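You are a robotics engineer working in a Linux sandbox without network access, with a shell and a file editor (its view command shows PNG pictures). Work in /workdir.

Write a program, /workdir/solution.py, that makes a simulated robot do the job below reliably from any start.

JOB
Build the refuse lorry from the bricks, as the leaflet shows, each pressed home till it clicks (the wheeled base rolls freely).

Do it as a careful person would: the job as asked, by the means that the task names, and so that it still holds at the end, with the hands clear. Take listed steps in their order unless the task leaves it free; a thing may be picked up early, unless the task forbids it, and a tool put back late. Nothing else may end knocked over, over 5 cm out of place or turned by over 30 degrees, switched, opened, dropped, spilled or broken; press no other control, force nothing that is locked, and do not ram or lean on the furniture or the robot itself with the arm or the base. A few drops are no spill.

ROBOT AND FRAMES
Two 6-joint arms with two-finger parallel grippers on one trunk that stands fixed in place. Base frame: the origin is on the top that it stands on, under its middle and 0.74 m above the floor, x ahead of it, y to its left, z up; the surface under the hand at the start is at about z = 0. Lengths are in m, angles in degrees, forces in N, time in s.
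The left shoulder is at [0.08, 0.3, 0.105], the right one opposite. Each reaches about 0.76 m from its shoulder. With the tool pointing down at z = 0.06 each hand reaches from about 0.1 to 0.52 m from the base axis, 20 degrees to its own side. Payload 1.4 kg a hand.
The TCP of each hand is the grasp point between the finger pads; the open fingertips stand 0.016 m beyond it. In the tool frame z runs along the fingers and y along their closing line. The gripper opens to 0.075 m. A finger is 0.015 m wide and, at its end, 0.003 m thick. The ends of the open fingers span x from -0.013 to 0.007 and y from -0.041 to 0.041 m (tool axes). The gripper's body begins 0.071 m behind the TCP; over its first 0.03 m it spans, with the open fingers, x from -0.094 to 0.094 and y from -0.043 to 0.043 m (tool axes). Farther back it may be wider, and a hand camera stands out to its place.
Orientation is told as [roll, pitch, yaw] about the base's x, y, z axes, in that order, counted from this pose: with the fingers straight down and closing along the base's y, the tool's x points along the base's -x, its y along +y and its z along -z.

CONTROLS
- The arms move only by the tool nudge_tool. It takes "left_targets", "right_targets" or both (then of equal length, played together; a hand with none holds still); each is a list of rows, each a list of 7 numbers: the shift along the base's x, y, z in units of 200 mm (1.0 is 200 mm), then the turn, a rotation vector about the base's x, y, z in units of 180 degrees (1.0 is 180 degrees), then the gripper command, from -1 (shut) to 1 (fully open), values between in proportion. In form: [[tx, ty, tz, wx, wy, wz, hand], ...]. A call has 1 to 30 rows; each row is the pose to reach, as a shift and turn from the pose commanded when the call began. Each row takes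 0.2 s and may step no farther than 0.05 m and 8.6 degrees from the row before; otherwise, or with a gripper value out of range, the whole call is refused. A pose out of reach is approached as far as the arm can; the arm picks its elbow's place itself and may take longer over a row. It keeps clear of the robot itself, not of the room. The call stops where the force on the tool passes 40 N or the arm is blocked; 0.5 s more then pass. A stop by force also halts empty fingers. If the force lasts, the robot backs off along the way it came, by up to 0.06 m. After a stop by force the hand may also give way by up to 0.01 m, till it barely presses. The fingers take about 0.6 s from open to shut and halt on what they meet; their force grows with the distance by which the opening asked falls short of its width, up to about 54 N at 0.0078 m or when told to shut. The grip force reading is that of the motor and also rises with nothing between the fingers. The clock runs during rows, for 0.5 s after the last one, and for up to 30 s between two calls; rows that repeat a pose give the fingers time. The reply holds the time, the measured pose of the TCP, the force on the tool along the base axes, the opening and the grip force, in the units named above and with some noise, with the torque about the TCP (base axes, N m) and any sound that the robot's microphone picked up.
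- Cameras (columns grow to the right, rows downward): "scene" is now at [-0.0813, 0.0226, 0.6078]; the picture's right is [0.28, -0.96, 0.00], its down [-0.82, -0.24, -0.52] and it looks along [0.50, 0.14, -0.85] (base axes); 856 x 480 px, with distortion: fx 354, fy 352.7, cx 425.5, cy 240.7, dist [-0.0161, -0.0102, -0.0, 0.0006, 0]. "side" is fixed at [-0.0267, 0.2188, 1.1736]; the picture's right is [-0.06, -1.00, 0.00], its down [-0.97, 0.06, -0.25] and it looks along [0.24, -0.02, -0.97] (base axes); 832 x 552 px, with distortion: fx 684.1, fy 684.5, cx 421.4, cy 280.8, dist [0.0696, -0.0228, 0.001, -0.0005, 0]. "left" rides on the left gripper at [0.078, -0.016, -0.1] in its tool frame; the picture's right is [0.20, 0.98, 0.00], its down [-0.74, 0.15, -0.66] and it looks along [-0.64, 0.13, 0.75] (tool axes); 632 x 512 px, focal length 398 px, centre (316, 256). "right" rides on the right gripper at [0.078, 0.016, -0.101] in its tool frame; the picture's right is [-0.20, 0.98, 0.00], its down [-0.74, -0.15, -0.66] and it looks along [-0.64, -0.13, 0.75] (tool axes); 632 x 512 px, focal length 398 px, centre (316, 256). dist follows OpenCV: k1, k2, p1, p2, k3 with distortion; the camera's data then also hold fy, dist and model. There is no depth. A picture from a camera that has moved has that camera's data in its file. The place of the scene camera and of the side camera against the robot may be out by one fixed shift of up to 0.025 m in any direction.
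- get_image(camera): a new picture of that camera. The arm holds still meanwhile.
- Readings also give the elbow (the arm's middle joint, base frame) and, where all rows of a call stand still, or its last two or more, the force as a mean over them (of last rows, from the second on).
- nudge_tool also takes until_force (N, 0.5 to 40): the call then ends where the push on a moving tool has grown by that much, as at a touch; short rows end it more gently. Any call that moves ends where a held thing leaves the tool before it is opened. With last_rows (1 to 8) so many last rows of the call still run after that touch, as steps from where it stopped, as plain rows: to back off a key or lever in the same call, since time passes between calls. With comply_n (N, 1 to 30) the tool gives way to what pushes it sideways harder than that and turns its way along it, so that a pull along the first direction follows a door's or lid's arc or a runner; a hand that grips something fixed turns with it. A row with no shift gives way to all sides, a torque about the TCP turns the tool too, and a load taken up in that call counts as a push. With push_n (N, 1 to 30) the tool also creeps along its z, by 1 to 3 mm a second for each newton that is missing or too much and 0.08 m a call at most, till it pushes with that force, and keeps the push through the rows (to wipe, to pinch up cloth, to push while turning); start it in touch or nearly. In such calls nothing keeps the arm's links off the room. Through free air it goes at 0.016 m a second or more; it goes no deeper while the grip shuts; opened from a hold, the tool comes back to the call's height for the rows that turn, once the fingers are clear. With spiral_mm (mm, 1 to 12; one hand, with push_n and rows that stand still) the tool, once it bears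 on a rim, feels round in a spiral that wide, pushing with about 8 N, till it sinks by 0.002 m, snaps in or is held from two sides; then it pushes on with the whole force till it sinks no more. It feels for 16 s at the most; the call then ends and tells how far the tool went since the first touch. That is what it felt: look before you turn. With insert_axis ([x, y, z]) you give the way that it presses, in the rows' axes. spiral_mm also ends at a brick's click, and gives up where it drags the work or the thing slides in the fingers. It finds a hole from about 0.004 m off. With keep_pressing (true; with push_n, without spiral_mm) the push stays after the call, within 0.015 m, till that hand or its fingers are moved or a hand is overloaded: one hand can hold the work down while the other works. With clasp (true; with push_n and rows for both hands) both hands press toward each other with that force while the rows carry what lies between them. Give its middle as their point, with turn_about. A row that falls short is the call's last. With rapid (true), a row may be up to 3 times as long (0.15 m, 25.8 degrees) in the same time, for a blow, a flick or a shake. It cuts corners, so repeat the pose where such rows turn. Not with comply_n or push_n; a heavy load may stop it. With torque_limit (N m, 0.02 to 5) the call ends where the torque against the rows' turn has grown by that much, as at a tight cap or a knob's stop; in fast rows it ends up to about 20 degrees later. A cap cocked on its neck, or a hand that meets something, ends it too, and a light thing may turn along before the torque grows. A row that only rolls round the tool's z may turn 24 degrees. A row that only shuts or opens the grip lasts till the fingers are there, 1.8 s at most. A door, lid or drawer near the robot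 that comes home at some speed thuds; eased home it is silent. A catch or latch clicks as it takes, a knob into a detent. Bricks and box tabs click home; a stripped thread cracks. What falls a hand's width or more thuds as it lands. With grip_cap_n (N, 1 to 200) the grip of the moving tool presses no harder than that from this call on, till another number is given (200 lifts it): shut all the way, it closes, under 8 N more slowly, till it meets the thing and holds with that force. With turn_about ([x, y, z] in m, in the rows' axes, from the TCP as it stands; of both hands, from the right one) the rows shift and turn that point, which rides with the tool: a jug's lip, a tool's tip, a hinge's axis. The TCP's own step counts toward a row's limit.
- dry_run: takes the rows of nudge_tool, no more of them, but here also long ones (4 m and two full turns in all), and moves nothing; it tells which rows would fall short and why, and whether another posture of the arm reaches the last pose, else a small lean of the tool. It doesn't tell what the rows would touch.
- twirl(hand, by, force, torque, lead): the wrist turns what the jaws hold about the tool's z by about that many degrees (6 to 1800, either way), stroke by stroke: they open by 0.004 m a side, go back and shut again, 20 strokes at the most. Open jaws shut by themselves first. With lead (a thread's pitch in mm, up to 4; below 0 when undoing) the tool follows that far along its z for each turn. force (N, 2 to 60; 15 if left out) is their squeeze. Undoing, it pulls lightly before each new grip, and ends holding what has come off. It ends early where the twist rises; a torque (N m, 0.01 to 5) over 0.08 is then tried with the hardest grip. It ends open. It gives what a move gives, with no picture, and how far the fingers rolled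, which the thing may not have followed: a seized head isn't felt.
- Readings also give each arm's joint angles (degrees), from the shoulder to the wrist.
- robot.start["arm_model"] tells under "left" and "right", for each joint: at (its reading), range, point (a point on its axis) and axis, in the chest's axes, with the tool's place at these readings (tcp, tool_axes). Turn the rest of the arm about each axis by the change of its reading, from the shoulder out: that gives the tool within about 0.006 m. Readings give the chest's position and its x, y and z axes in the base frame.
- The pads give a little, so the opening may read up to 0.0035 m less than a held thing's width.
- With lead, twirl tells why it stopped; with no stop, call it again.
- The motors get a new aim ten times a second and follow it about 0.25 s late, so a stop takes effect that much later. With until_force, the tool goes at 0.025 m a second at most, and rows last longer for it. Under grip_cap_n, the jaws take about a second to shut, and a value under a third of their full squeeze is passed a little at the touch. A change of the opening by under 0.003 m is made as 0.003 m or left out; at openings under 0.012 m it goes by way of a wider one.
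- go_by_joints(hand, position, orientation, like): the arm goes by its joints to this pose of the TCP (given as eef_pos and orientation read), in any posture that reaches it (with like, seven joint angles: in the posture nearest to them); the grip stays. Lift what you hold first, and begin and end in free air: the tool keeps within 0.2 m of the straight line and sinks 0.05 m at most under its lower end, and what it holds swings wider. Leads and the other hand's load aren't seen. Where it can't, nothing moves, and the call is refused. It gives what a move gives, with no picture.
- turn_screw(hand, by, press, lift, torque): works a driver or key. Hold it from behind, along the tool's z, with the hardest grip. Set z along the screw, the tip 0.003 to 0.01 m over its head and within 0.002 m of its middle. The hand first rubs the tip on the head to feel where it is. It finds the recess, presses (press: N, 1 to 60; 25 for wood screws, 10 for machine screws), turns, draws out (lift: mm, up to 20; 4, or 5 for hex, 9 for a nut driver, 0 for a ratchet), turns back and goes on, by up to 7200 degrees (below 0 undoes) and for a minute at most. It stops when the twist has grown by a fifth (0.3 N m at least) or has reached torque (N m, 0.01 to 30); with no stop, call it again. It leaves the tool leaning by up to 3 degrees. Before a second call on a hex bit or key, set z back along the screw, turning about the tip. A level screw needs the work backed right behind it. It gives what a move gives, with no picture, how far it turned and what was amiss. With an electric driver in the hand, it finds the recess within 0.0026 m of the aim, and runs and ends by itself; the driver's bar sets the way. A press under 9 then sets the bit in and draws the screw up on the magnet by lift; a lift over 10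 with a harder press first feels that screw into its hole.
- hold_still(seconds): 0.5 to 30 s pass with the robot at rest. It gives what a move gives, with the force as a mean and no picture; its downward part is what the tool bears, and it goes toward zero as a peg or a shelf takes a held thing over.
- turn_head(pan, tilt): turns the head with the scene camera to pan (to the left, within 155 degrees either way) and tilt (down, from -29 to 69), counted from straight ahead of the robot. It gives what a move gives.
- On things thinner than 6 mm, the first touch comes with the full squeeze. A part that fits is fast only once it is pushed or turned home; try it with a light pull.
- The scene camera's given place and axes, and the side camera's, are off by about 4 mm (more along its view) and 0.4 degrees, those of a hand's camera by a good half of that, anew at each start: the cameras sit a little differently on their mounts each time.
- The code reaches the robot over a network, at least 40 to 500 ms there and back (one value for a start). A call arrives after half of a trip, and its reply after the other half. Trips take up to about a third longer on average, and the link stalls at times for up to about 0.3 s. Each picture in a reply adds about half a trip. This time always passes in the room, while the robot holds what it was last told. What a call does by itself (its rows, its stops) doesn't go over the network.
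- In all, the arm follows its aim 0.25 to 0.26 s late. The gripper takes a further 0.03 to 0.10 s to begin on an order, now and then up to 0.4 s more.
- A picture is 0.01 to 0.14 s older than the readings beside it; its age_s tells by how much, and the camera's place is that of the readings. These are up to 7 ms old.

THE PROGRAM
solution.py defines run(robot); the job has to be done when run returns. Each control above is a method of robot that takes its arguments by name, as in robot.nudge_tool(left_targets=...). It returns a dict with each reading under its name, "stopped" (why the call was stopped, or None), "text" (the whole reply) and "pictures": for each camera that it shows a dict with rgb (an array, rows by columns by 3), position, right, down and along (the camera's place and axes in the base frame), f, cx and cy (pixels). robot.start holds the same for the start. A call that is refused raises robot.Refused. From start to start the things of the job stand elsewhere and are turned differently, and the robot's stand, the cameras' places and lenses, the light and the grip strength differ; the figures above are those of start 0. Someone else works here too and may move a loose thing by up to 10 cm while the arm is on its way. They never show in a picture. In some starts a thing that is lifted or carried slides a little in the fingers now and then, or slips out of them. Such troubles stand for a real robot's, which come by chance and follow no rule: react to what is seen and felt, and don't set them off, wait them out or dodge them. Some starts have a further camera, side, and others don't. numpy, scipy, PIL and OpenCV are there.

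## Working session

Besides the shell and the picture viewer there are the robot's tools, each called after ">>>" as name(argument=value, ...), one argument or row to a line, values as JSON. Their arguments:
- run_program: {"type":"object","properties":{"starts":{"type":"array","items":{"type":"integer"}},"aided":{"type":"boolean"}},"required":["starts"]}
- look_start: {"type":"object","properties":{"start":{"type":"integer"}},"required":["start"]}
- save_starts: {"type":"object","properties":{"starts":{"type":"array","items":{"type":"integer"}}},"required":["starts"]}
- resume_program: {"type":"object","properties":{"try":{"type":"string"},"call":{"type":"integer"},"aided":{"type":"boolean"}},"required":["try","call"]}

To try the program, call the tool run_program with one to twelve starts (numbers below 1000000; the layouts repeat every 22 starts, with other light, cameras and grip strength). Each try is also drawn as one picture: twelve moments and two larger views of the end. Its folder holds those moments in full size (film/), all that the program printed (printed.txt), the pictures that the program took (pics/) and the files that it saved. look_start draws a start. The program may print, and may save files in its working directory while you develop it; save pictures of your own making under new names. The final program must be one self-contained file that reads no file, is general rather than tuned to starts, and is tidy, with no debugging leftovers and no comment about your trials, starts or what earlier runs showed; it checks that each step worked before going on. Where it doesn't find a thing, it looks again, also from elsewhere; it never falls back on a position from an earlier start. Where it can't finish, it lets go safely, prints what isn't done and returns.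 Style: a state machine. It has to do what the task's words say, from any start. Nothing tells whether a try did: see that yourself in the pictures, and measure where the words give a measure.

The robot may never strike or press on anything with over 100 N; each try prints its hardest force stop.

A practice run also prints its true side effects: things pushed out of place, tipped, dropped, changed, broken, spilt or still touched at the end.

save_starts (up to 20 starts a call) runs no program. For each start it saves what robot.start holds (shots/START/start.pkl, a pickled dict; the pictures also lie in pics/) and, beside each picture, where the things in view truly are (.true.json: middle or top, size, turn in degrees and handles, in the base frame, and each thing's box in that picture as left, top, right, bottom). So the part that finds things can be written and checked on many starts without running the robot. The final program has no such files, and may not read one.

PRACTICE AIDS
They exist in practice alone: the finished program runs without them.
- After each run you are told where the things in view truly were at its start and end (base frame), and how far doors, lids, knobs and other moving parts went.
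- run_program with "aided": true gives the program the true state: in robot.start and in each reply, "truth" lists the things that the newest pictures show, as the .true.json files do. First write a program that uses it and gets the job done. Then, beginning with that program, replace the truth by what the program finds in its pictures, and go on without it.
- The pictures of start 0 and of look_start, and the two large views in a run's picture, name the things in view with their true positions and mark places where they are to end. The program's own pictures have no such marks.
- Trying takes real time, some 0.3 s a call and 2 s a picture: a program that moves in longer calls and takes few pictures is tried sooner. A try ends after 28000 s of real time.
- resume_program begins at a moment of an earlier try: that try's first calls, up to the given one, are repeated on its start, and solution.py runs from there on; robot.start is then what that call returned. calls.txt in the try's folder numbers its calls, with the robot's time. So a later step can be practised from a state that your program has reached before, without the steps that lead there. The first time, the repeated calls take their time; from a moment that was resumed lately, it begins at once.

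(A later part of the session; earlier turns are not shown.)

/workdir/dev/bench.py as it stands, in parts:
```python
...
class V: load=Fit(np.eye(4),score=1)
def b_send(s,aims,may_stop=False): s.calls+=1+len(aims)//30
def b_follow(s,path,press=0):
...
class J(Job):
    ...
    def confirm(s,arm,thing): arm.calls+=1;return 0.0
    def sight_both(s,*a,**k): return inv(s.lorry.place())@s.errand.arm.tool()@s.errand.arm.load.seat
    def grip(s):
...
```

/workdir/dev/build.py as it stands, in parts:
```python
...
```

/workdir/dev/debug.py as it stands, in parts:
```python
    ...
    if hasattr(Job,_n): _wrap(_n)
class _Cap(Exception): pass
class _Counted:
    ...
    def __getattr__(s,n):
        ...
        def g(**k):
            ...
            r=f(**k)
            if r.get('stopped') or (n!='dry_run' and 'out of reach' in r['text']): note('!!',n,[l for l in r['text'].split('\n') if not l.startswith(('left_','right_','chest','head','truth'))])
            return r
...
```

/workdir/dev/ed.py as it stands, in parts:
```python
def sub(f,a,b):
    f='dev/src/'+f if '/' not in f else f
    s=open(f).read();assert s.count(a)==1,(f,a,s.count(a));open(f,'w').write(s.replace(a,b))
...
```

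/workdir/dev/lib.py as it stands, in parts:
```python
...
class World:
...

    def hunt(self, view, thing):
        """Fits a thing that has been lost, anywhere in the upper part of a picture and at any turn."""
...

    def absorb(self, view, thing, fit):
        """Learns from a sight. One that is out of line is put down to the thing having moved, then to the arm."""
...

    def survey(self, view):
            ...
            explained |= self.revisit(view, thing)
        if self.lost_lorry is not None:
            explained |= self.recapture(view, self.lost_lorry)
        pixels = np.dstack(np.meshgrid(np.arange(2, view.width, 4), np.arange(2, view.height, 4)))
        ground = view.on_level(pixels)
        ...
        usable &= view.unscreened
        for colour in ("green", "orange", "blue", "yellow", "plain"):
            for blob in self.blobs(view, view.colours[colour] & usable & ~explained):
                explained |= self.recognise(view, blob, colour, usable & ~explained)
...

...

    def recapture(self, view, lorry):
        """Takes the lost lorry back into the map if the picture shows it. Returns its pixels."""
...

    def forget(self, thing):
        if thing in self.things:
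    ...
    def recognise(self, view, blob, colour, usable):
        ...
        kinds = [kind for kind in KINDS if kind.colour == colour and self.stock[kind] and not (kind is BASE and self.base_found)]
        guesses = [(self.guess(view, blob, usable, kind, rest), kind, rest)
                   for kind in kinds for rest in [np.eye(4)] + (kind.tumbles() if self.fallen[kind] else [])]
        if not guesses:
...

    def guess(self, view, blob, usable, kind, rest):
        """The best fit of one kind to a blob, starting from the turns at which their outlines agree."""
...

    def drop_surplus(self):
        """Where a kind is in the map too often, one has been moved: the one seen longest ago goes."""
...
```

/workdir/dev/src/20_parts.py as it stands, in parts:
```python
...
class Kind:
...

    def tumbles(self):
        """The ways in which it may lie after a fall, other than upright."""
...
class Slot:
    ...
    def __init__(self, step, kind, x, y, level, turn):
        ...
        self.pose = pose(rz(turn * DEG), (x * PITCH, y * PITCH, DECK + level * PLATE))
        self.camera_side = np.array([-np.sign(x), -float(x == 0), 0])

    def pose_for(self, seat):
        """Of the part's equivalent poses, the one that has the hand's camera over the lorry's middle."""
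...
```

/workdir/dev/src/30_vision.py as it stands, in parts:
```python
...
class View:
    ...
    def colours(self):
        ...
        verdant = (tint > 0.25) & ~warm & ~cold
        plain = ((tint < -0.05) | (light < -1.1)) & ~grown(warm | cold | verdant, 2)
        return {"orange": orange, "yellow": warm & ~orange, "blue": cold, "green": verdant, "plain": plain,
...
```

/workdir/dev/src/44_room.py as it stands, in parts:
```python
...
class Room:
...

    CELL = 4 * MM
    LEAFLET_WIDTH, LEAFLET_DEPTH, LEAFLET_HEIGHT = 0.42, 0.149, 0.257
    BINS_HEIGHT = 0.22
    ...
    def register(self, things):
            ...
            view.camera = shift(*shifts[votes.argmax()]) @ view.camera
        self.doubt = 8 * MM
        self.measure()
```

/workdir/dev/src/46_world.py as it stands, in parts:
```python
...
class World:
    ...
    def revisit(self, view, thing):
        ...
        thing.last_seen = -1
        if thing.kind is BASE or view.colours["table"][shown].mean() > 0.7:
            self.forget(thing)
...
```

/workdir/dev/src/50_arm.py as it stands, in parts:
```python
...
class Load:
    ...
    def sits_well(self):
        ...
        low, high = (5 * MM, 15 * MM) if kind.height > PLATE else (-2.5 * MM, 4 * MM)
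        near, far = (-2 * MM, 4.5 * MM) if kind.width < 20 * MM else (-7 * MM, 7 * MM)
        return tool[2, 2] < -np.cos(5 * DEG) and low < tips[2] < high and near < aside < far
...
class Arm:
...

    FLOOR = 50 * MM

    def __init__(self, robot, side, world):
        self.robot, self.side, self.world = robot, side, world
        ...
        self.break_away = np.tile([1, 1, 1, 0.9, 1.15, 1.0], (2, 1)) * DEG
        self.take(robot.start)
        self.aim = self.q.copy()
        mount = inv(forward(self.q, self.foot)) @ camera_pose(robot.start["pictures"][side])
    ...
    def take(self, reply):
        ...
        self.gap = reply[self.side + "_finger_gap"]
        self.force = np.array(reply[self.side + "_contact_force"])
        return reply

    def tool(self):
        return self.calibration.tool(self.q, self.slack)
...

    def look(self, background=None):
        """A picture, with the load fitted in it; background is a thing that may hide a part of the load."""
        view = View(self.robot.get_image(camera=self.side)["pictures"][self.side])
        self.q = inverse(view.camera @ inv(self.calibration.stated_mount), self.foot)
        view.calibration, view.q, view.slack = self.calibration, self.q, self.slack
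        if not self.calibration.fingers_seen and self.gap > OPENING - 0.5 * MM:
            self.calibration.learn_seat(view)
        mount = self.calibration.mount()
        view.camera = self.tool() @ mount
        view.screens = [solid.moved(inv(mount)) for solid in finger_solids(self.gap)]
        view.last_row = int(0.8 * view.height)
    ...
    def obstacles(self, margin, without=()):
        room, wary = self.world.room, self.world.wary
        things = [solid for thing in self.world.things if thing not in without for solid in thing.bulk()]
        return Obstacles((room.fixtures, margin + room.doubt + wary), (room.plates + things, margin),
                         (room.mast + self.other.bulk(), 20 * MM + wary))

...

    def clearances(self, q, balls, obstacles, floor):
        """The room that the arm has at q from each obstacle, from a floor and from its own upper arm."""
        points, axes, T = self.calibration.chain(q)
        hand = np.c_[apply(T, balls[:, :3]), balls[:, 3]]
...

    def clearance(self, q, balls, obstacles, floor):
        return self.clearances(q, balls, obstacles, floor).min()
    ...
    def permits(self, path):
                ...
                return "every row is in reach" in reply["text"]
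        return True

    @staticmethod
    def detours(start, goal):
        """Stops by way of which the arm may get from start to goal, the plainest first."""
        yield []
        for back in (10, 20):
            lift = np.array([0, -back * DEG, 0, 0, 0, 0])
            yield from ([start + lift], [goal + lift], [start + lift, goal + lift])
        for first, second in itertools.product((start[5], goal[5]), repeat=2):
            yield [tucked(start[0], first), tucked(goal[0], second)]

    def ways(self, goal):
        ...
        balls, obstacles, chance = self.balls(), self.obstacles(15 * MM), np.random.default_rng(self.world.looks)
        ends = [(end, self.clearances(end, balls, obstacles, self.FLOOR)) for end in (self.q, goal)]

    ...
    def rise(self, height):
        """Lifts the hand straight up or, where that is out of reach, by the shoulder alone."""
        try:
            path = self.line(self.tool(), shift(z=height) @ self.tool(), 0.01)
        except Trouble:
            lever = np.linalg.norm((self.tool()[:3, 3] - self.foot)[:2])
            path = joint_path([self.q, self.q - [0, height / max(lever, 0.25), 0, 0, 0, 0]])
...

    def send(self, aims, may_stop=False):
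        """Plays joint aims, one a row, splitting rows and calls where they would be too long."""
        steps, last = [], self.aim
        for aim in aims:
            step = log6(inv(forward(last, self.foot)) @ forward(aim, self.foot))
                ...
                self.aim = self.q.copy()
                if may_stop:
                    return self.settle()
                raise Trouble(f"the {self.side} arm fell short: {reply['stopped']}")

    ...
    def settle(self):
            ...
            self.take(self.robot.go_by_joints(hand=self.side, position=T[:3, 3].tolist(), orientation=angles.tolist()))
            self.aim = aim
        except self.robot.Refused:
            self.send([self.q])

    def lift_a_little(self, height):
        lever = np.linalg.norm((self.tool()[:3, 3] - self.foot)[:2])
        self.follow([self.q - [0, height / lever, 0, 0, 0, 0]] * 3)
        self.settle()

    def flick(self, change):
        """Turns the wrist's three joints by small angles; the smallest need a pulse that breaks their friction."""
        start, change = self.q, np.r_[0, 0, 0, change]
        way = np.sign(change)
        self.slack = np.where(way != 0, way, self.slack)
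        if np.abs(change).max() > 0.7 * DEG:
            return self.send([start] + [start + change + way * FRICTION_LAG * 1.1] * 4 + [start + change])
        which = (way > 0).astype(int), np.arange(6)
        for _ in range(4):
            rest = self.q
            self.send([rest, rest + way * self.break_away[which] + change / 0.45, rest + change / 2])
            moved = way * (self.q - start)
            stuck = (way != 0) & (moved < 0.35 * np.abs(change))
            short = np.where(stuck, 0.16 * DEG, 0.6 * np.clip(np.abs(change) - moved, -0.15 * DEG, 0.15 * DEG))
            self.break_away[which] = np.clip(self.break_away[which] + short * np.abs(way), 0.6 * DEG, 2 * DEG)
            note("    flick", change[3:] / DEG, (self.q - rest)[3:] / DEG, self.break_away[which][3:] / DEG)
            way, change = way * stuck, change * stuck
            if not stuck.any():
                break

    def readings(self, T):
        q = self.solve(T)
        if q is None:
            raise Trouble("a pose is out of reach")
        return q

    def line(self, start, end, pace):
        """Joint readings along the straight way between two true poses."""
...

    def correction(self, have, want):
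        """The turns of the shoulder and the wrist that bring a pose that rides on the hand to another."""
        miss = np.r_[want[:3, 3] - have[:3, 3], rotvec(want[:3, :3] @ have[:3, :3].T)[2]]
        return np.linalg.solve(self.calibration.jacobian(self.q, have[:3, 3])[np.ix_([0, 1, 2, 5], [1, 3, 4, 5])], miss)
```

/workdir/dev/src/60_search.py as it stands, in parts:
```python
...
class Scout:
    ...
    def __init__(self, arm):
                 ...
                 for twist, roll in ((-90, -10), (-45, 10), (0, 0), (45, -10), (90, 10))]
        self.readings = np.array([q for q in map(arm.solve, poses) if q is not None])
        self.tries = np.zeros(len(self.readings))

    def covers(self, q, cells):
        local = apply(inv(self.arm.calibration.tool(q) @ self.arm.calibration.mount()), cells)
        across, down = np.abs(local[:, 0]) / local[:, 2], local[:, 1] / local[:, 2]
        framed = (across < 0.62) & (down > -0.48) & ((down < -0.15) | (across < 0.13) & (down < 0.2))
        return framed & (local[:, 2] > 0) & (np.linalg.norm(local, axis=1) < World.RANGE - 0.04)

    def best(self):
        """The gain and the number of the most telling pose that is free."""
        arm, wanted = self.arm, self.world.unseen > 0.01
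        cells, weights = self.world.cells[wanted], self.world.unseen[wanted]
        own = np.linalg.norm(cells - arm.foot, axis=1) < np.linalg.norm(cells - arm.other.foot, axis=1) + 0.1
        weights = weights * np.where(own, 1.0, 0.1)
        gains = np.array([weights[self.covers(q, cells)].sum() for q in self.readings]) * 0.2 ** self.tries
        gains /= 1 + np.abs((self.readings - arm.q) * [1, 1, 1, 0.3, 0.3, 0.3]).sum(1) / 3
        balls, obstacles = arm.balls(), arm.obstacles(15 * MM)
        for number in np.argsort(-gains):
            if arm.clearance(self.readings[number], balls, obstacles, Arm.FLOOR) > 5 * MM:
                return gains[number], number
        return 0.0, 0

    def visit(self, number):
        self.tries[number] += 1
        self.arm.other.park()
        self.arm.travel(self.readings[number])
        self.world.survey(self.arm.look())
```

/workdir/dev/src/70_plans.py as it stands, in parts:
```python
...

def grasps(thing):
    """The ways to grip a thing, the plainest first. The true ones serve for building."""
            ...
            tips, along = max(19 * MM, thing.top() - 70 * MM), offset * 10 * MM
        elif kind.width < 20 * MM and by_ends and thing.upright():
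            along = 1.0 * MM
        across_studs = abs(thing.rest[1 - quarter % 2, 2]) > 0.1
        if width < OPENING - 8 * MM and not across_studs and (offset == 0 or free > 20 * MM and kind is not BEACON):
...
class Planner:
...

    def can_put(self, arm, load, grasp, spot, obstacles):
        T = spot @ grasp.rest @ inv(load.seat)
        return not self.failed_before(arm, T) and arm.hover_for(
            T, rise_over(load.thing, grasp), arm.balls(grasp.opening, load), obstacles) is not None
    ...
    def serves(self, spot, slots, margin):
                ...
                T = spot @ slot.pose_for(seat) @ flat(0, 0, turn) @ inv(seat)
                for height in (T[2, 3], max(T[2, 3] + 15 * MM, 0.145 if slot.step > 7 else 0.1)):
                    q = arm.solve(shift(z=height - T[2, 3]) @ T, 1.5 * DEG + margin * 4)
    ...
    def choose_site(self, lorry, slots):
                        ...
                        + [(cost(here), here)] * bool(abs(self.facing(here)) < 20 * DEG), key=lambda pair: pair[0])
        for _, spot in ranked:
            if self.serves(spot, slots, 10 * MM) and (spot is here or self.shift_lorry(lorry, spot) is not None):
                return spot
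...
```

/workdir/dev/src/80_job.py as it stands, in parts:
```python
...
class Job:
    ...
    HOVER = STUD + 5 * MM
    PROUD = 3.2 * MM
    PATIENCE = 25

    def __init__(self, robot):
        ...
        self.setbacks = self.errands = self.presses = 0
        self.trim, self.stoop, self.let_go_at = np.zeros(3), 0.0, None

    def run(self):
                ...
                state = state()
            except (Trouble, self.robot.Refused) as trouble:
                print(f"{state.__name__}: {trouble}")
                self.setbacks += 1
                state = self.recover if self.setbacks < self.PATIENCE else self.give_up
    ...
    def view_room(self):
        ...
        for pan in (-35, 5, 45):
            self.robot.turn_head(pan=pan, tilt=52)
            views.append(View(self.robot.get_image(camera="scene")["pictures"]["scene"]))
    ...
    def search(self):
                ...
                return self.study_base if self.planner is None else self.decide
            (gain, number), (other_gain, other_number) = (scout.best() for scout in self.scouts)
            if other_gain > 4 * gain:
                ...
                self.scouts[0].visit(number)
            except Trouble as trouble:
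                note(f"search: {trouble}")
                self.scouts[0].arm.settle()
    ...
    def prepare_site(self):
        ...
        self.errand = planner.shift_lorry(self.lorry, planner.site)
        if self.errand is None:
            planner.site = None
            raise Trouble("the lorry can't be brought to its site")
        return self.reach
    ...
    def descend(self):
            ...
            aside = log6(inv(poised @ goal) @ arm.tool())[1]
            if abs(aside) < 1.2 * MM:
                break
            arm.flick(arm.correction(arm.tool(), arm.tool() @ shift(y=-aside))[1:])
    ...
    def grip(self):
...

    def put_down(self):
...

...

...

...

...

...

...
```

View /workdir/dev/t.png

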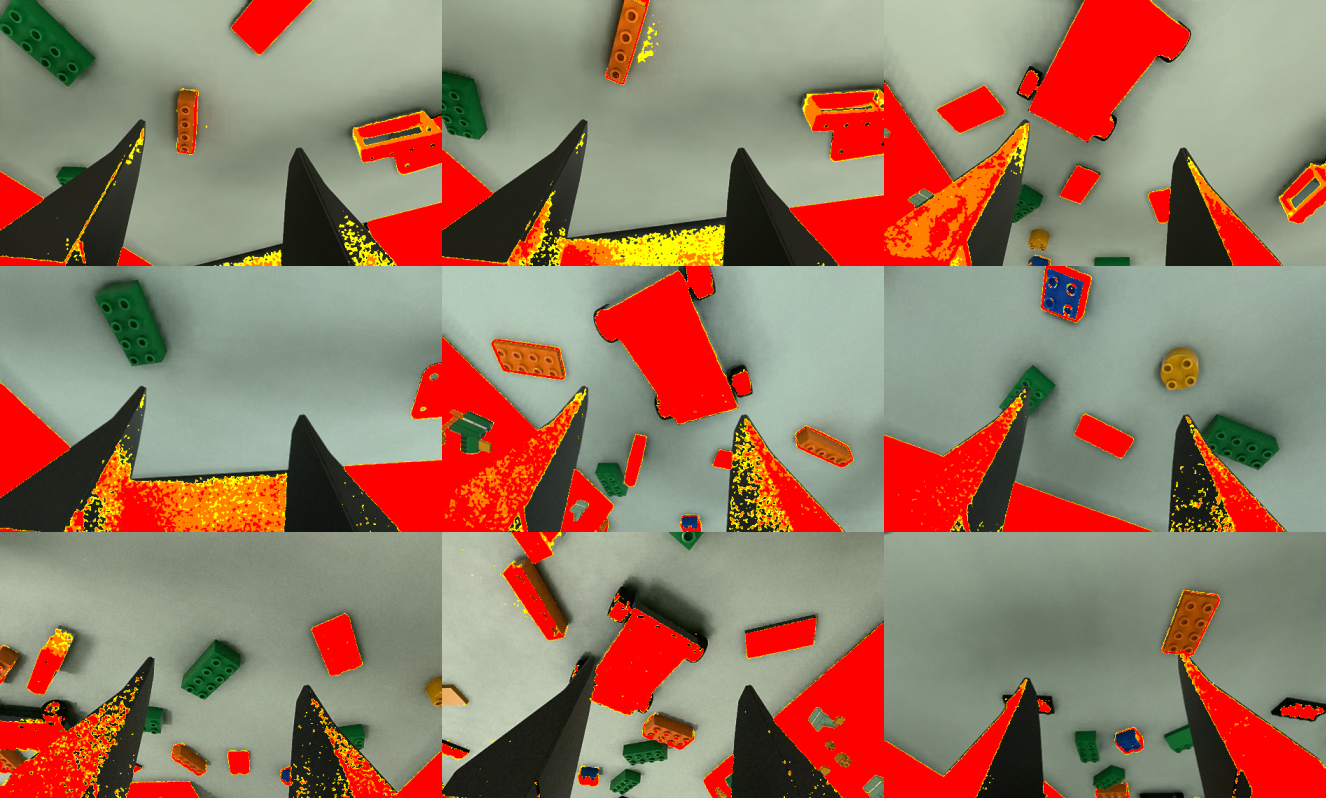

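```bash
cd /workdir; cat > /tmp/e3.py <<'E'
import sys;sys.path.insert(0,'/workdir/dev');from ed import *
sub('30_vision.py','plain = ((tint < -0.05) |','plain = ((tint < -0.032) |')
# --- arm
A='50_arm.py'
sub(A,'''    FLOOR = 50 * MM

    def __init__(self, robot, side, world):''','''    def __init__(self, robot, side, world):''')
sub(A,'''        self.take(robot.start)
''','''        self.pulse, self.skew, self.at_rest, self.clicked = None, np.zeros(6), False, False
        self.take(robot.start)
''')
sub(A,'''        self.force = np.array(reply[self.side + "_contact_force"])
''','''        self.force = np.array(reply[self.side + "_contact_force"])
        self.clicked |= any(line.startswith("heard") and "click" in line for line in reply.get("text", "").splitlines())
        self.at_rest = False
''')
sub(A,'''        self.q = inverse(view.camera @ inv(self.calibration.stated_mount), self.foot)
        view.calibration, view.q, view.slack = self.calibration, self.q, self.slack
''','''        view.calibration, view.slack = self.calibration, self.slack
        view.q = inverse(view.camera @ inv(self.calibration.stated_mount), self.foot)
        # The camera's stated place tells the joints more finely than the readings do, but a little askew.
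        if self.at_rest:
            self.skew = view.q - self.q
        self.q = view.q - self.skew
        self.learn_friction()
''')
sub(A,'''        view.camera = self.tool() @ mount
''','''        view.camera = self.calibration.tool(view.q, self.slack) @ mount
''')
sub(A,'''        things = [solid for thing in self.world.things if thing not in without for solid in thing.bulk()]
        return Obstacles((room.fixtures, margin + room.doubt + wary), (room.plates + things, margin),
                         (room.mast + self.other.bulk(), 20 * MM + wary))''','''        things = [(thing.bulk(), margin + (4 * MM + wary / 2) * (thing.kind is BASE))
                  for thing in self.world.things if thing not in without]
        return Obstacles((room.fixtures, margin + room.doubt + wary), (room.plates, margin),
                         (room.mast + self.other.bulk(), 20 * MM + wary), *things)''')
sub(A,'''    def clearances(self, q, balls, obstacles, floor):
        """The room that the arm has at q from each obstacle, from a floor and from its own upper arm."""
''','''    def clearances(self, q, balls, obstacles, floor=None):
        """The room that the arm has at q from each obstacle, from a floor and from its own upper arm."""
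        floor = self.world.floor() if floor is None else floor
''')
sub(A,'def clearance(self, q, balls, obstacles, floor):','def clearance(self, q, balls, obstacles, floor=None):')
s=open('dev/src/'+A).read().replace(', self.FLOOR)',')');open('dev/src/'+A,'w').write(s)
sub(A,'''    def look(self, background=None):''','''    def eased(self, T):
        """The pose T, leaning outward as far as the wrist's range demands."""
        q = self.calibration.readings_for(T)
        if q is None:
            return T
        lean = rz(q[0])[:, 1] * -max(q[3] - HIGHEST[3] + 1 * DEG, 0)
        return pose(exp6(np.r_[0, 0, 0, lean])[:3, :3] @ T[:3, :3], T[:3, 3])

    def look(self, background=None):''')
sub(A,'''    def clearances(self, q, balls, obstacles, floor=None):''','''    def lowest(self, T, balls):
        return (apply(T, balls[:, :3])[:, 2] - balls[:, 3]).min()

    def clearances(self, q, balls, obstacles, floor=None):''')
sub(A,'''    def send(self, aims, may_stop=False):''','''    def send(self, aims):''')
sub(A,'''                if may_stop:
                    return self.settle()
''','')
sub(A,'''            self.aim = aim
        except self.robot.Refused:
            self.send([self.q])
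''','''            self.aim = aim
        except self.robot.Refused:
            self.send([self.q] * 3)
        self.at_rest = True
''')
between_(A,'    def lift_a_little','    def readings(self, T)','''    def lift_a_little(self, height):
        """Lifts the hand by the shoulder alone, aiming higher and higher till it has come up."""
        start, turn = self.q, height / np.linalg.norm((self.tool()[:3, 3] - self.foot)[:2])
        for extra in np.arange(0, 3, 0.5) * DEG:
            self.follow([start - [0, turn + extra, 0, 0, 0, 0]] * 3)
            if start[1] - self.q[1] > 0.7 * turn:
                break
        self.settle()

    def flick(self, change):
        """Turns the wrist's three joints by small angles; the smallest need a pulse that breaks their friction."""
        start, change = self.q, np.r_[0, 0, 0, change]
        way = np.sign(change)
        self.slack = np.where(way != 0, way, self.slack)
        if np.abs(change).max() > 0.7 * DEG:
            return self.send([start] + [start + change + way * FRICTION_LAG * 1.1] * 4 + [start + change])
        kick = way * self.break_away[(way > 0).astype(int), np.arange(6)]
        self.send([start, start + kick + change / 0.45, start + change / 2])
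        self.pulse = start, change

    def learn_friction(self):
        """Sets the next pulses by how far the last one has turned the joints."""
        if self.pulse is not None:
            (start, change), self.pulse = self.pulse, None
            way = np.sign(change)
            moved, which = way * (self.q - start), ((way > 0).astype(int), np.arange(6))
            short = np.where(moved < 0.25 * np.abs(change), 0.2 * DEG,
                             np.clip(np.abs(change) - moved, -0.15 * DEG, 0.15 * DEG))
            self.break_away[which] = np.clip(self.break_away[which] + short * np.abs(way), 0.5 * DEG, 2.2 * DEG)
            note("    flick", change[3:] / DEG, (self.q - start)[3:] / DEG, self.break_away[which][3:] / DEG)

''')
sub(A,'''        steps, last = [], self.aim
''','''        steps, last, self.pulse = [], self.aim, None
''')
# --- search
S='60_search.py'
sub(S,'''        return framed & (local[:, 2] > 0) & (np.linalg.norm(local, axis=1) < World.RANGE - 0.04)
''','''        return framed & (local[:, 2] > 0) & (np.linalg.norm(local, axis=1) < min(World.RANGE - 0.04, 2.2 * camera[2, 3]))

    def aimed(self, cells, weights):
        """Readings, drawn by chance, from which the camera looks right at one of these cells."""
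        arm, chance, found = self.arm, np.random.default_rng(self.world.looks), []
        for cell in chance.choice(cells, 600, p=weights / weights.sum()):
            pitch, roll, twist = chance.uniform((-65, -45, -112), (45, 45, 112)) * DEG
            R = rz(bearing(cell - arm.foot)) @ ry(pitch) @ rx(roll) @ rz(twist) @ DOWN
            sight = apply(arm.calibration.mount(), unit(np.array([0, -0.3, 1])) * chance.uniform(0.22, 0.32))
            T = pose(R, cell - R @ sight)
            if T[2, 3] > 0.09:
                found.append(arm.solve(T))
        return [q for q in found if q is not None]
''')
sub(S,'''        local = apply(inv(self.arm.calibration.tool(q) @ self.arm.calibration.mount()), cells)
''','''        camera = self.arm.calibration.tool(q) @ self.arm.calibration.mount()
        local = apply(inv(camera), cells)
''')
between_(S,'    def best(self)',None,'''    def best(self):
        """The gain and the readings of the most telling pose that is free: a stance or, once these run low, any."""
        arm, wanted = self.arm, self.world.unseen > 0.01
        cells, weights = self.world.cells[wanted], self.world.unseen[wanted]
        if not len(cells):
            return 0.0, None
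        own = np.linalg.norm(cells - arm.foot, axis=1) < np.linalg.norm(cells - arm.other.foot, axis=1) + 0.1
        weights = weights * np.where(own, 1.0, 0.1)
        best = self.best_of(self.stances, cells, weights)
        if best[0] < 10:
            best = self.best_of(self.stances + self.aimed(cells, weights), cells, weights)
        return best

    def best_of(self, readings, cells, weights):
        arm = self.arm
        gains = np.array([weights[self.covers(q, cells)].sum() for q in readings])
        gains /= 1 + np.abs((readings - arm.q) * [1, 1, 1, 0.3, 0.3, 0.3]).sum(1) / 3
        for q in self.visited:
            gains *= np.where(np.abs(readings - q).max(1) < 12 * DEG, 0.2, 1.0)
        balls, obstacles = arm.balls(), arm.obstacles(15 * MM)
        return next(((gains[i], readings[i]) for i in np.argsort(-gains)
                     if arm.clearance(readings[i], balls, obstacles) > 5 * MM), (0.0, None))

    def visit(self, q):
        self.visited.append(q)
        self.arm.other.park()
        self.arm.travel(q)
        self.world.survey(self.arm.look())
''')
sub(S,'''        self.readings = np.array([q for q in map(arm.solve, poses) if q is not None])
        self.tries = np.zeros(len(self.readings))
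''','''        self.stances = [q for q in map(arm.solve, poses) if q is not None]
        self.visited = []
''')
# --- plans
P='70_plans.py'
sub(P,'''        elif kind.width < 20 * MM and by_ends and thing.upright():
            along = 1.0 * MM
''','''        elif by_ends and thing.upright() and (offset == tilt == 0 or kind.width < 20 * MM):
            along = off_middle(kind)
''')
sub(P,'''def grasps(thing):''','''def off_middle(kind):
    """How far from a part's middle it is held for building, away from the camera's side.

    A slim part is held clear of its neighbour. One that goes over an axle is held inside it, lest the lorry tip.
    """
    if kind.width < 20 * MM:
        return 1 * MM
    return -3.5 * MM * any(slot.kind is kind and slot.over_axle and kind.form != "round" for slot in LEAFLET)


def grasps(thing):''')
sub('20_parts.py','''        self.camera_side = np.array([-np.sign(x), -float(x == 0), 0])
''','''        self.camera_side = np.array([-np.sign(x), -float(x == 0), 0])
        self.over_axle = abs(x) >= 3
''')
sub(A,'else (-7 * MM, 7 * MM)','else (-8 * MM, 7 * MM)')
sub(P,'''    def can_put(self, arm, load, grasp, spot, obstacles):
        T = spot @ grasp.rest @ inv(load.seat)
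''','''    @staticmethod
    def put_pose(arm, load, grasp, spot):
        """The tool's pose that rests a load at a spot or, where the fingertips stick out below it, just over it."""
        T = spot @ grasp.rest @ inv(load.seat)
        return shift(z=max(-arm.lowest(T, hand_balls(grasp.opening, arm.side)), 0)) @ T

    def can_put(self, arm, load, grasp, spot, obstacles):
        T = self.put_pose(arm, load, grasp, spot)
''')
between_(P,'''                for height in (T[2, 3], max(''','''        return True

    def in_the_way''','''                high = arm.eased(shift(z=max(15 * MM, (0.145 if slot.step > 7 else 0.1) - T[2, 3])) @ T)
                for q in (arm.solve(T), arm.solve(shift(z=10 * MM) @ T, 1.5 * DEG + margin * 4), arm.solve(high)):
                    if q is None or arm.clearance(q, balls, obstacles, 0) < 15 * MM + margin:
                        return False
''')
sub(P,'''        for _, spot in ranked:
            if self.serves(spot, slots, 10 * MM) and''','''        for margin, (_, spot) in itertools.product((10 * MM, 3 * MM, -3 * MM), ranked):
            if self.serves(spot, slots, margin) and''')
# --- job
J='80_job.py'
sub(J,'''            except (Trouble, self.robot.Refused) as trouble:
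                print(f"{state.__name__}: {trouble}")
                self.setbacks += 1''','''            except Exception as trouble:
                print(f"{state.__name__}: {trouble}")
                note(*([] if isinstance(trouble, Trouble) else [__import__("traceback").format_exc()]))
                self.setbacks += 1''')
sub(J,'''                except (Trouble, self.robot.Refused) as trouble:
                    print(f"give_up''','''                except Exception as trouble:
                    print(f"give_up''')
sub(J,'''    PROUD = 3.2 * MM
''','''    PROUD = 3.2 * MM
    TRIMS = np.array([(0, 0), (0, -0.8), (0, 0.8), (0.7, 0), (0, 0), (0, -1.5), (0, 1.5), (-0.6, 0)]) * MM
''')
sub(J,'self.trim, self.stoop, self.let_go_at = np.zeros(3), 0.0, None','self.stoop, self.let_go_at = 0.0, None')
sub(J,'''            self.robot.turn_head(pan=pan, tilt=52)''','''            self.robot.turn_head(pan=pan + 9 * (self.setbacks % 4), tilt=52 - 4 * (self.setbacks % 3))''')
between_(J,'''            (gain, number), (other_gain''','''            except Trouble as trouble:
                note''','''            if self.world.room.doubt > Room.SURE and len(self.world.things) > 14:
                self.world.room.register(self.world.things)
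            (gain, q), (other_gain, other_q) = (scout.best() for scout in self.scouts)
            if other_gain > 4 * gain:
                self.scouts.reverse()
                gain, q = other_gain, other_q
            if gain < 0.3:
                self.world.doubt(np.zeros(3), 2.0)
                continue
            try:
                self.scouts[0].visit(q)
''')
sub('44_room.py','self.doubt = 8 * MM','self.doubt = self.SURE')
sub('44_room.py','''    CELL = 4 * MM
''','''    CELL, SURE = 4 * MM, 8 * MM
''')
sub(J,'''            if abs(aside) < 1.2 * MM:
                break
''','''            if abs(aside) < 1.5 * MM:
                break
''')
sub(J,'''            goal = spot @ grasp.rest @ inv(arm.load.seat)
''','''            goal = self.planner.put_pose(arm, arm.load, grasp, spot)
''')
between_(J,'    def tool_at(self, height)','    def start_over','''    def tool_at(self, height):
        arm = self.errand.arm
        return arm.eased(self.lorry.place() @ shift(z=height) @ self.slot_goal() @ inv(arm.load.seat))

    def sight_both(self, roam=2 * MM, strain=0.0):
        """The pose of the part in the hand, in the lorry's frame, from one picture of both."""
        arm, world, lorry = self.errand.arm, self.world, self.lorry
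        view = arm.look(lorry)
        fit = world.find(view, lorry, roam, strain, 0.7 * DEG)
        if roam > 5 * MM:
            fit = world.off_by_a_stud(view, lorry.shape, fit)
        self.scores = round(fit.score, 2), round(view.load.score, 2), round(view.load.share, 2)
        self.others = [((inv(world.find(view, lorry, roam, strain, s * DEG).seen) @ view.load.seen - inv(fit.seen) @ view.load.seen)[1, 3] / MM).round(2) for s in (0, 3)]
        if fit.score < (0.55 if roam > 5 * MM else 0.45):
            world.forget(lorry)
            raise Trouble(f"the lorry is not where it was {self.scores}")
        if not strain:
            world.estimate.loosen(lorry.index, Thing.LOOSE / 50)
            world.absorb(view, lorry, fit)
        return inv(fit.seen) @ view.load.seen

    def bring(self):
        """Brings the part over its slot, clear above the lorry."""
        arm = self.errand.arm
        for attempt in range(4):
            if not arm.load.sits_well():
                raise Trouble(f"the {self.to_do[0].kind.name} sits badly in the fingers")
            goal = arm.readings(self.tool_at(self.clear_height()))
            if attempt == 0:
                arm.travel(goal)
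            elif abs(goal[0] - arm.q[0]) > 0.45 * DEG:
                arm.follow(joint_path([arm.q, goal]) + [goal])
            else:
                break
            self.sight_both(12 * MM)
            note("  over", (arm.readings(self.tool_at(self.clear_height())) - arm.q) / DEG, self.scores)
        return self.lower

    def lower(self):
        """Comes down to just over the studs without swinging, the wrist bent a little to keep clear of a neighbour."""
        arm, slot = self.errand.arm, self.to_do[0]
        height = (inv(self.lorry.place()) @ arm.tool() @ arm.load.seat)[2, 3] - slot.pose[2, 3]
        end = self.tool_at(self.HOVER)
        path = [np.r_[arm.q[0], q[1:]] for q in arm.line(self.tool_at(min(height, self.clear_height())), end, 0.007)]
        aside = shift(*self.lorry.place()[:3, :3] @ slot.open_side() * 4 * MM)
        bend = arm.correction(arm.calibration.tool(path[-1], arm.slack) @ arm.load.seat, aside @ end @ arm.load.seat, path[-1])
        arm.follow([q + np.r_[0, 0, 0, bend[1:]] for q in path[:1] * 3 + path])
        arm.settle()
        return self.align

    def align(self):
        """Steers the part by sight till the shoulder alone will bring it down on its studs."""
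        arm, slot = self.errand.arm, self.to_do[0]
        outward, across = self.TRIMS[self.presses % len(self.TRIMS)]
        trim = slot.open_side() * 0.25 * MM + [outward * (np.sign(slot.pose[0, 3]) or 1), across, STUD]
        goal, levers = shift(*trim) @ self.slot_goal(), np.array([0.25, 0.18, 0.044])
        for attempt in range(22):
            relative = self.sight_both()
            change = arm.correction(self.lorry.place() @ relative, self.lorry.place() @ goal)
            miss = np.abs(change[1:] * levers)
            note("  align", change[1:] * levers / MM, "h", round((relative - goal)[2, 3] / MM, 1), show(shift(*-goal[:3, 3]) @ relative @ inv(pose(goal[:3, :3])))[3:5], self.scores, self.others)
            if (relative - goal)[2, 3] < 1.2 * MM:
                arm.lift_a_little(3 * MM)
            elif miss.max() > (0.25 + 0.012 * attempt) * MM:
                arm.flick(change[1:] * (miss > 0.2 * MM))
            else:
                self.stoop = change[0]
                return self.press
        return self.start_over

    def press(self):
        """Sets the part on its studs by the shoulder alone, then leans on it harder and harder till it clicks."""
        arm, slot, goal = self.errand.arm, self.to_do[0], self.slot_goal()
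        self.presses += 1
        arm.clicked = False
        q = arm.q + [0, self.stoop + 1.1 * DEG, 0, 0, 0, 0]
        arm.send([arm.q, (arm.q + q) / 2, q] + [q + [0, 0.7 * DEG, 0, 0, 0, 0]] * 4)
        touch = arm.q
        note("  touch", show(shift(*-goal[:3, 3]) @ self.sight_both(strain=0.3 * MM) @ inv(pose(goal[:3, :3]))), arm.force, self.others, (arm.q - q) / DEG)
        point = apply(self.lorry.place(), goal[:3, 3] + slot.camera_side * slot.over_axle * 4.5 * MM)
        try:
            for forces in ((4, 6, 8, 8, 8, 8, 14, 20, 20, 20), (24, 28, 28, 28), (32, 35, 35, 35, 35)):
                if not arm.clicked:
                    arm.send([arm.leaning(q, force, point) for force in forces])
                    note("  lean", forces[-1], arm.clicked, arm.force, (arm.q - touch) / DEG)
        except Trouble:
            arm.settle()
        arm.send([q, arm.q])
        relative = self.sight_both(strain=1 * MM)
        note("  hard", show(shift(*-goal[:3, 3]) @ relative @ inv(pose(goal[:3, :3]))), arm.clicked, self.scores)
        if arm.clicked:
            return self.release
        seated = arm.q
        arm.lift_a_little(6 * MM)
        if (self.sight_both(strain=3 * MM) - relative)[2, 3] < 1.5 * MM:
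            note("  came along")
            arm.follow([seated] * 3)
            return self.release
        return self.align if self.presses % 4 else self.start_over

''')
sub(J,'''        self.sight_both(12 * MM)
        return self.bring

    def release''','''        return self.bring

    def release''')
sub(A,'''    def correction(self, have, want):
        """The turns of the shoulder and the wrist that bring a pose that rides on the hand to another."""
''','''    def correction(self, have, want, q=None):
        """The turns of the shoulder and the wrist that bring a pose that rides on the hand to another."""
''')
sub(A,'''        return np.linalg.solve(self.calibration.jacobian(self.q, have[:3, 3])[np.ix_([0, 1, 2, 5], [1, 3, 4, 5])], miss)''','''        J = self.calibration.jacobian(self.q if q is None else q, have[:3, 3])
        return np.linalg.solve(J[np.ix_([0, 1, 2, 5], [1, 3, 4, 5])], miss)''')
sub(J,'''        if self.errand is None:
            return self.search
''','''        if self.errand is None:
            return self.view_room if self.scouts is None else self.search
''')
sub(J,'''        if arm.clearance(arm.q, arm.balls(), arm.obstacles(15 * MM), Arm.FLOOR) < -5 * MM:
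            arm.rise(50 * MM)
''','''        if arm.clearance(arm.q, arm.balls(), arm.obstacles(15 * MM)) < -5 * MM:
            arm.rise(max(self.lorry.top() + 14 * MM, 55 * MM) - arm.lowest(arm.tool(), arm.balls()))
''')
sub(A,'''        """Lifts the hand straight up or, where that is out of reach, by the shoulder alone."""
        try:
            path = self.line(self.tool(), shift(z=height) @ self.tool(), 0.01)''','''        """Lifts the hand straight up or, where that is out of reach, by the shoulder alone."""
        if height < 0:
            return
        try:
            path = self.line(self.tool(), self.eased(shift(z=height) @ self.tool()), 0.01)''')
sub('dev/debug.py','class _Cap(Exception)','class _Cap(BaseException)')
sub('dev/debug.py',"            if r.get('stopped') or","            if 'heard' in r.get('text',''): note('  ',n,[l for l in r['text'].split('\\n') if 'heard' in l])\n            if r.get('stopped') or")
sub('dev/bench.py','def b_send(s,aims,may_stop=False)','def b_send(s,aims)')
sub('dev/bench.py',"    def sight_both(s,*a,**k): return","    scores=0\n    def sight_both(s,*a,**k): return")
E
python3 /tmp/e3.py && python3 dev/build.py dev/debug.py && grep -n "FLOOR" dev/src/*.py | grep -v "Calibration\|self.FLOOR \*\* 2"; (OMP_NUM_THREADS=1 timeout 550 python3 dev/bench.py 0 22)
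```

```text
dev/src/40_kinematics.py:144:    FLOOR = np.array([0.3 * MM] * 3 + [0.15 * DEG] * 3)
0 0 (33, 0) 0 704 25 4 {'reach: the left arm has no free way': 1} [] [0.36, 0.2, -1.88]
18 0 (37, 0) 3 784 11 6 {'put_down: the right arm has no free way': 3} [] [0.3, 0.12, -2.2]
19 0 (36, 0) 1 766 21 7 {'reach: the left arm has no free way': 3} [] [0.32, -0.15, -1.05]
failed 0 of 22 moves [32.64  0.5 ] tight 15 calls 706.0 least 10 time 4.0
```

```bash
cd /workdir; cat > /tmp/e4.py <<'E'
import sys;sys.path.insert(0,'/workdir/dev');from ed import *
J='80_job.py'
sub(J,'elif abs(goal[0] - arm.q[0]) > 0.45 * DEG:','elif abs(goal - arm.readings(arm.tool()))[0] > 0.45 * DEG:')
sub(J,'''(arm.readings(self.tool_at(self.clear_height())) - arm.q) / DEG''','''(arm.readings(self.tool_at(self.clear_height())) - arm.readings(arm.tool())) / DEG''')
sub('46_world.py','''        if thing.kind is BASE or view.colours["table"][shown].mean() > 0.7:''','''        if fit.score < 0.45 if thing.kind is BASE else view.colours["table"][shown].mean() > 0.7:''')
sub(J,'''        """Brings the part over its slot, clear above the lorry."""
        arm = self.errand.arm
''','''        """Brings the part over its slot, clear above the lorry."""
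        arm = self.errand.arm
        if self.world.lost_lorry is not None:
            raise Trouble("the lorry has gone from its place")
''')
E
python3 /tmp/e4.py && python3 dev/build.py dev/debug.py; grep -h "not where" runs/030_start21/notes.txt runs/030_start17/notes.txt | cut -c1-100 | head -20; cat > /tmp/k.py <<'E'
import sys;sys.path.insert(0,'/workdir/dev');from pair import *
ims=[]
for s in(21,17):
    run=f'runs/030_start{s}';n0=int(re.search(r'\[(\d+)\] ## \w+: the lorry is not',open(run+'/notes.txt').read())[1])
    w,L,R,views=rebuild(run);P=pics(run);lorry=[t for t in w.things if t.kind is BASE][0];lorry.shape=lorry_shape(17)
    for n in [n for n in sorted(P) if n>=n0][:6]:
        a=L if 'left' in P[n] else R;a.robot=Cam(load(P[n]));a.gap=.04;v=a.look();t=time.time();f=w.hunt(v,lorry)
        print(s,n,round(f.score,2),round(f.share,2),f.count,flat_terms(v.camera@f.seen).round(3),round(time.time()-t,1))
        im=v.rgb.copy();i,_=v.visible(lorry.shape,f.seen)
        for p in v.project(apply(f.seen,lorry.shape.points[i])): cv2.circle(im,tuple(p.round().astype(int).tolist()),1,(255,0,255),-1)
        ims.append(cv2.resize(im,None,fx=.37,fy=.37,interpolation=cv2.INTER_AREA))
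sheet(ims,6,'dev/t.png')
E
python3 /tmp/k.py
```

```text
[292] ## descend: the white plate is not where it was
[879] ## align: the lorry is not where it was (0.27, 0.77, 0.47)
[900] ## bring: the lorry is not where it was (0.32, 0.8, 0.75)
[923] ## bring: the lorry is not where it was (0.33, 0.8, 0.75)
[944] ## bring: the lorry is not where it was (0.27, 0.81, 0.75)
[964] ## bring: the lorry is not where it was (0.32, 0.81, 0.75)
[984] ## bring: the lorry is not where it was (0.32, 0.79, 0.75)
[1005] ## bring: the lorry is not where it was (0.33, 0.82, 0.75)
[1025] ## bring: the lorry is not where it was (0.31, 0.8, 0.75)
[937] ## bring: the lorry is not where it was (0.33, 0.81, 0.82)
[959] ## bring: the lorry is not where it was (0.31, 0.78, 0.81)
[979] ## bring: the lorry is not where it was (0.24, 0.8, 0.77)
[998] ## bring: the lorry is not where it was (0.21, 0.77, 0.75)
[1018] ## bring: the lorry is not where it was (0.2, 0.8, 0.75)
[1037] ## bring: the lorry is not where it was (0.25, 0.77, 0.75)
[1057] ## bring: the lorry is not where it was (0.23, 0.79, 0.75)
[1077] ## bring: the lorry is not where it was (0.21, 0.78, 0.75)
[1097] ## bring: the lorry is not where it was (0.2, 0.79, 0.75)
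[1117] ## bring: the lorry is not where it was (0.2, 0.8, 0.77)
[1137] ## bring: the lorry is not where it was (0.21, 0.79, 0.77)
21 879 0.24 0.56 484 [ 0.41  0.27 -1.98] 1.6
21 882 0.23 0.85 936 [ 0.43  0.32 -1.96] 1.6
21 885 0.24 0.32 489 [ 0.2  -0.07  1.63] 1.5
21 889 0.14 0.5 762 [ 0.22 -0.04  2.6 ] 1.6
21 891 0.11 0.67 1075 [ 0.19 -0.02  1.8 ] 1.6
21 893 0.12 0.44 810 [ 0.2  -0.01 -2.02] 1.5
17 937 0.3 0.78 1361 [ 0.34  0.36 -1.61] 1.7
17 939 0.29 0.78 1367 [ 0.34  0.36 -1.61] 1.7
17 942 0.2 0.43 666 [0.39 0.05 1.79] 1.6
17 946 0.1 0.31 274 [0.45 0.11 3.1 ] 1.6
17 948 0.11 0.55 638 [0.39 0.11 3.05] 1.6
17 950 0.1 0.49 678 [ 0.35  0.09 -0.51] 1.5
```

View /workdir/dev/t.png

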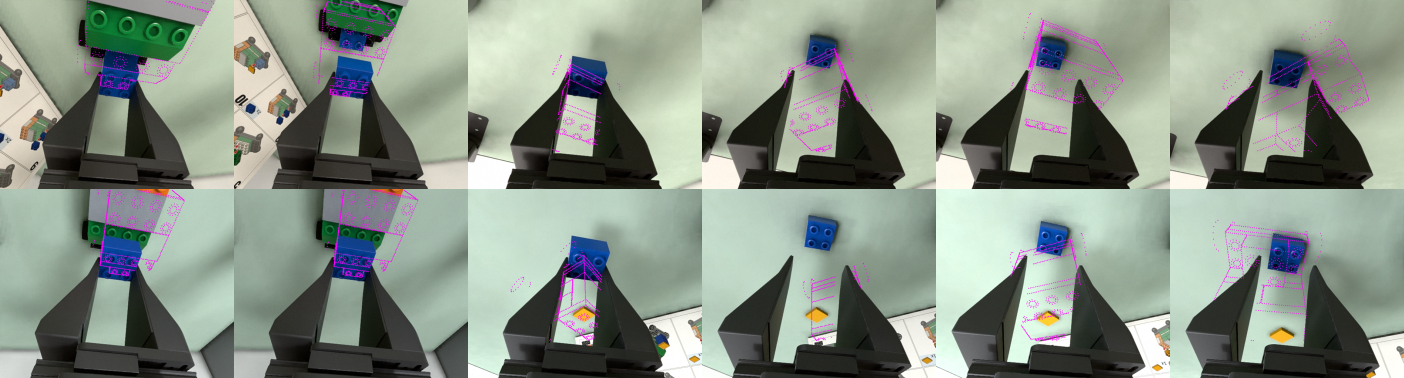

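```bash
cd /workdir; cat > /tmp/e5.py <<'E'
import sys;sys.path.insert(0,'/workdir/dev');from ed import *
W='46_world.py'
between_(W,'    def hunt(self','    def absorb(self','')
between_(W,'    def recapture(self','    def forget(self','''    def recapture(self, view, blob, usable):
        """Takes the lost lorry back into the map if a blob of all colours shows it. Returns its pixels."""
        lorry = self.lost_lorry
        if lorry is None or blob.sum() < 4000:
            return False
        fit = self.guess(view, blob, usable, lorry.shape, np.eye(4), np.arange(0, 360, 4) * DEG, 2)
        fit = self.off_by_a_stud(view, lorry.shape, fit)
        if fit.score < self.GOOD or fit.share < 0.35:
            return False
        lorry.put(view.camera @ fit.seen, Thing.LOOSE)
        self.absorb(view, lorry, fit)
        self.things = [thing for thing in self.things if lorry.bulk()[0].distance(thing.middle() + 3 * MM * UP) > 0]
        self.things.append(lorry)
        self.lost_lorry = None
        return grown(view.silhouette(apply(fit.seen, lorry.shape.corners())), 4)

''')
sub(W,'''        if self.lost_lorry is not None:
            explained |= self.recapture(view, self.lost_lorry)
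''','')
sub(W,'''        for colour in ("green", "orange", "blue", "yellow", "plain"):
''','''        colours = ("green", "orange", "blue", "yellow", "plain")
        for blob in self.blobs(view, np.any([view.colours[colour] for colour in colours], axis=0) & usable & ~explained):
            explained |= self.recapture(view, blob, usable & ~explained)
        for colour in colours:
''')
sub(W,'''        guesses = [(self.guess(view, blob, usable, kind, rest), kind, rest)
''','''        guesses = [(self.guess(view, blob, usable, kind.shape, rest, kind.turns(rest)), kind, rest)
''')
sub('20_parts.py','''    def tumbles(self):''','''    def turns(self, rest):
        return np.arange(0, self.period if abs(rest[2, 2]) > 0.99 else 2 * np.pi, 7.5 * DEG)

    def tumbles(self):''')
between_(W,'    def guess(self','    def drop_surplus','''    def guess(self, view, blob, usable, shape, rest, turns, effort=1):
        """The best fit of a shape to a blob, starting from the turns and places at which their outlines agree."""
        corners = shape.corners()
        corners = corners[ConvexHull(corners).vertices]
        level = apply(rest, corners)[:, 2].max() / 2
        blob, usable = (mask[::4, ::4].astype(np.uint8) for mask in (blob, usable))

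        def drawn(seen):
            return cv2.fillConvexPoly(np.zeros_like(blob), view.outline(apply(seen, corners)), 1, shift=2) & usable

        def middle(mask):
            moments = cv2.moments(mask)
            return view.on_level(4 * np.array([moments["m10"], moments["m01"]]) / moments["m00"], level)

        def overlap(seen):
            mask = drawn(seen)
            return np.count_nonzero(mask & blob) / np.count_nonzero(mask | blob)

        poses, target = [], middle(blob)
        for turn in turns:
            seen = inv(view.camera) @ flat(*target[:2], turn) @ rest
            for _ in range(3 * effort):
                mask = drawn(seen)
                if mask.any():
                    seen = inv(view.camera) @ shift(*target - middle(mask)) @ view.camera @ seen
            poses.append(seen)
        overlaps = np.array([overlap(seen) for seen in poses])
        chosen = [poses[i] for i in np.argsort(-overlaps)[:12 * effort] if overlaps[i] > max(0.45, overlaps.max() - 0.12)]
        starts = sorted(((*view.slide(shape, seen, 12 * effort ** 2), seen) for seen in chosen), key=lambda s: -s[0])
        fits = [Fit(poses[0])]
        for _, start, seen in starts[:3 * effort]:
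            slopes, noise = view.calibration.effects(view.q, view.slack, seen)
            spread = self.estimate.spread(view.calibration.index, slopes) + noise + freedom(rest, 20 * MM)
            fits.append(view.fit(shape, start, seen, spread))
        return max((fit for fit in fits if fit.count == 0 or overlap(fit.seen) > 0.5), key=Fit.evidence)

''')
E
python3 /tmp/e5.py && python3 dev/build.py dev/debug.py; cat > dev/lost.py <<'E'
import sys;sys.path.insert(0,'/workdir/dev');from pair import *
import lib
for s in map(int,sys.argv[2:]):
    run=f'runs/{sys.argv[1]}_start{s}';txt=open(run+'/notes.txt').read()
    steps=[int(n) for n in re.findall(r'\[(\d+)\] ## Step',txt)]
    w,L,R,views=rebuild(run);P=pics(run);lorry=[t for t in w.things if t.kind is BASE][0];w.base_found=True
    import copy;E0=copy.deepcopy((w.estimate.mean,w.estimate.covariance));out=[]
    for k,n0 in enumerate(steps):
        n=max(m for m in P if m<=n0);lorry.shape=lorry_shape(k+1)
        w.things=[];w.lost_lorry=lorry;a=L if 'left' in P[n] else R;a.robot=Cam(load(P[n]));a.gap=.075;v=a.look();t=time.time()
        w.recognise=lambda *a:False
        g=w.off_by_a_stud;F=[]
        def o(*a): f=g(*a);F.append((round(float(f.score),2),round(f.share,2)));return f
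        w.off_by_a_stud=o;w.survey(v);w.off_by_a_stud=g
        print(s,k,n,'found' if w.lost_lorry is None else 'LOST ',flat_terms(lorry.spot()).round(3),F,round(time.time()-t,1))
E
python3 dev/lost.py 030 10 21 | cut -c1-110
```

```text
10 0 104 found [ 0.33  0.46 -1.04] [(0.83, 0.97)] 0.4
10 1 128 LOST  [ 0.33  0.46 -1.04] [(0.29, 0.79)] 0.6
10 2 178 found [ 0.34  0.46 -1.05] [(0.83, 0.95)] 0.6
10 3 229 found [0.33 0.46 2.1 ] [(0.79, 0.98)] 0.6
10 4 269 found [ 0.33  0.46 -1.04] [(0.8, 0.98)] 0.6
10 5 296 found [ 0.34  0.46 -1.04] [(0.79, 0.98)] 0.6
10 6 326 found [ 0.34  0.46 -1.05] [(0.78, 0.94)] 0.6
10 7 360 found [ 0.34  0.46 -1.04] [(0.81, 0.89)] 0.6
10 8 388 found [ 0.34  0.46 -1.05] [(0.78, 0.9)] 0.7
10 9 441 found [ 0.34  0.46 -1.05] [(0.7, 0.79)] 0.6
10 10 521 found [ 0.34  0.46 -1.04] [(0.72, 0.84)] 0.7
10 11 553 found [ 0.34  0.46 -1.04] [(0.71, 0.96)] 0.7
10 12 597 found [ 0.34  0.46 -1.04] [(0.73, 0.88)] 0.8
10 13 636 found [ 0.34  0.46 -1.03] [(0.73, 0.88)] 0.8
10 14 663 found [ 0.34  0.46 -1.03] [(0.72, 0.81)] 0.7
10 15 723 found [ 0.34  0.46 -1.03] [(0.76, 0.87)] 0.8
10 16 749 found [ 0.33  0.46 -1.03] [(0.68, 0.48)] 0.6
10 17 810 found [ 0.34  0.46 -1.04] [(0.69, 0.84)] 0.9
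10 18 860 found [ 0.34  0.47 -1.04] [(0.69, 0.79)] 0.8
10 19 896 found [ 0.34  0.47 -1.03] [(0.71, 0.77)] 0.8
21 0 134 found [ 0.39  0.23 -1.99] [(0.81, 0.97)] 0.4
21 1 170 found [0.39 0.23 1.16] [(0.78, 0.98)] 0.5
21 2 196 found [ 0.39  0.23 -2.  ] [(0.77, 0.93)] 0.5
21 3 240 found [0.39 0.23 1.15] [(0.7, 0.98)] 0.6
21 4 288 found [ 0.4   0.24 -1.98] [(0.67, 0.99)] 0.6
21 5 335 found [ 0.4   0.24 -1.98] [(0.7, 0.98)] 0.6
21 6 382 found [ 0.4   0.24 -1.99] [(0.71, 0.95)] 0.6
21 7 419 found [ 0.4   0.24 -1.98] [(0.75, 0.91)] 0.6
21 8 501 found [ 0.4   0.24 -1.98] [(0.74, 0.92)] 0.7
21 9 546 found [ 0.4   0.24 -1.99] [(0.69, 0.83)] 0.6
21 10 587 found [ 0.4   0.24 -1.98] [(0.64, 0.89)] 0.7
21 11 615 LOST  [ 0.4   0.24 -1.98] [(0.52, 0.98)] 0.8
21 12 655 found [ 0.4   0.26 -1.97] [(0.62, 0.91)] 0.8
21 13 701 LOST  [ 0.4   0.26 -1.97] [(0.6, 0.94)] 0.8
21 14 726 found [ 0.41  0.26 -1.96] [(0.63, 0.86)] 0.7
21 15 751 found [ 0.41  0.26 -1.95] [(0.66, 0.91)] 0.8
21 16 813 found [ 0.41  0.26 -1.96] [(0.68, 0.45)] 0.6
```

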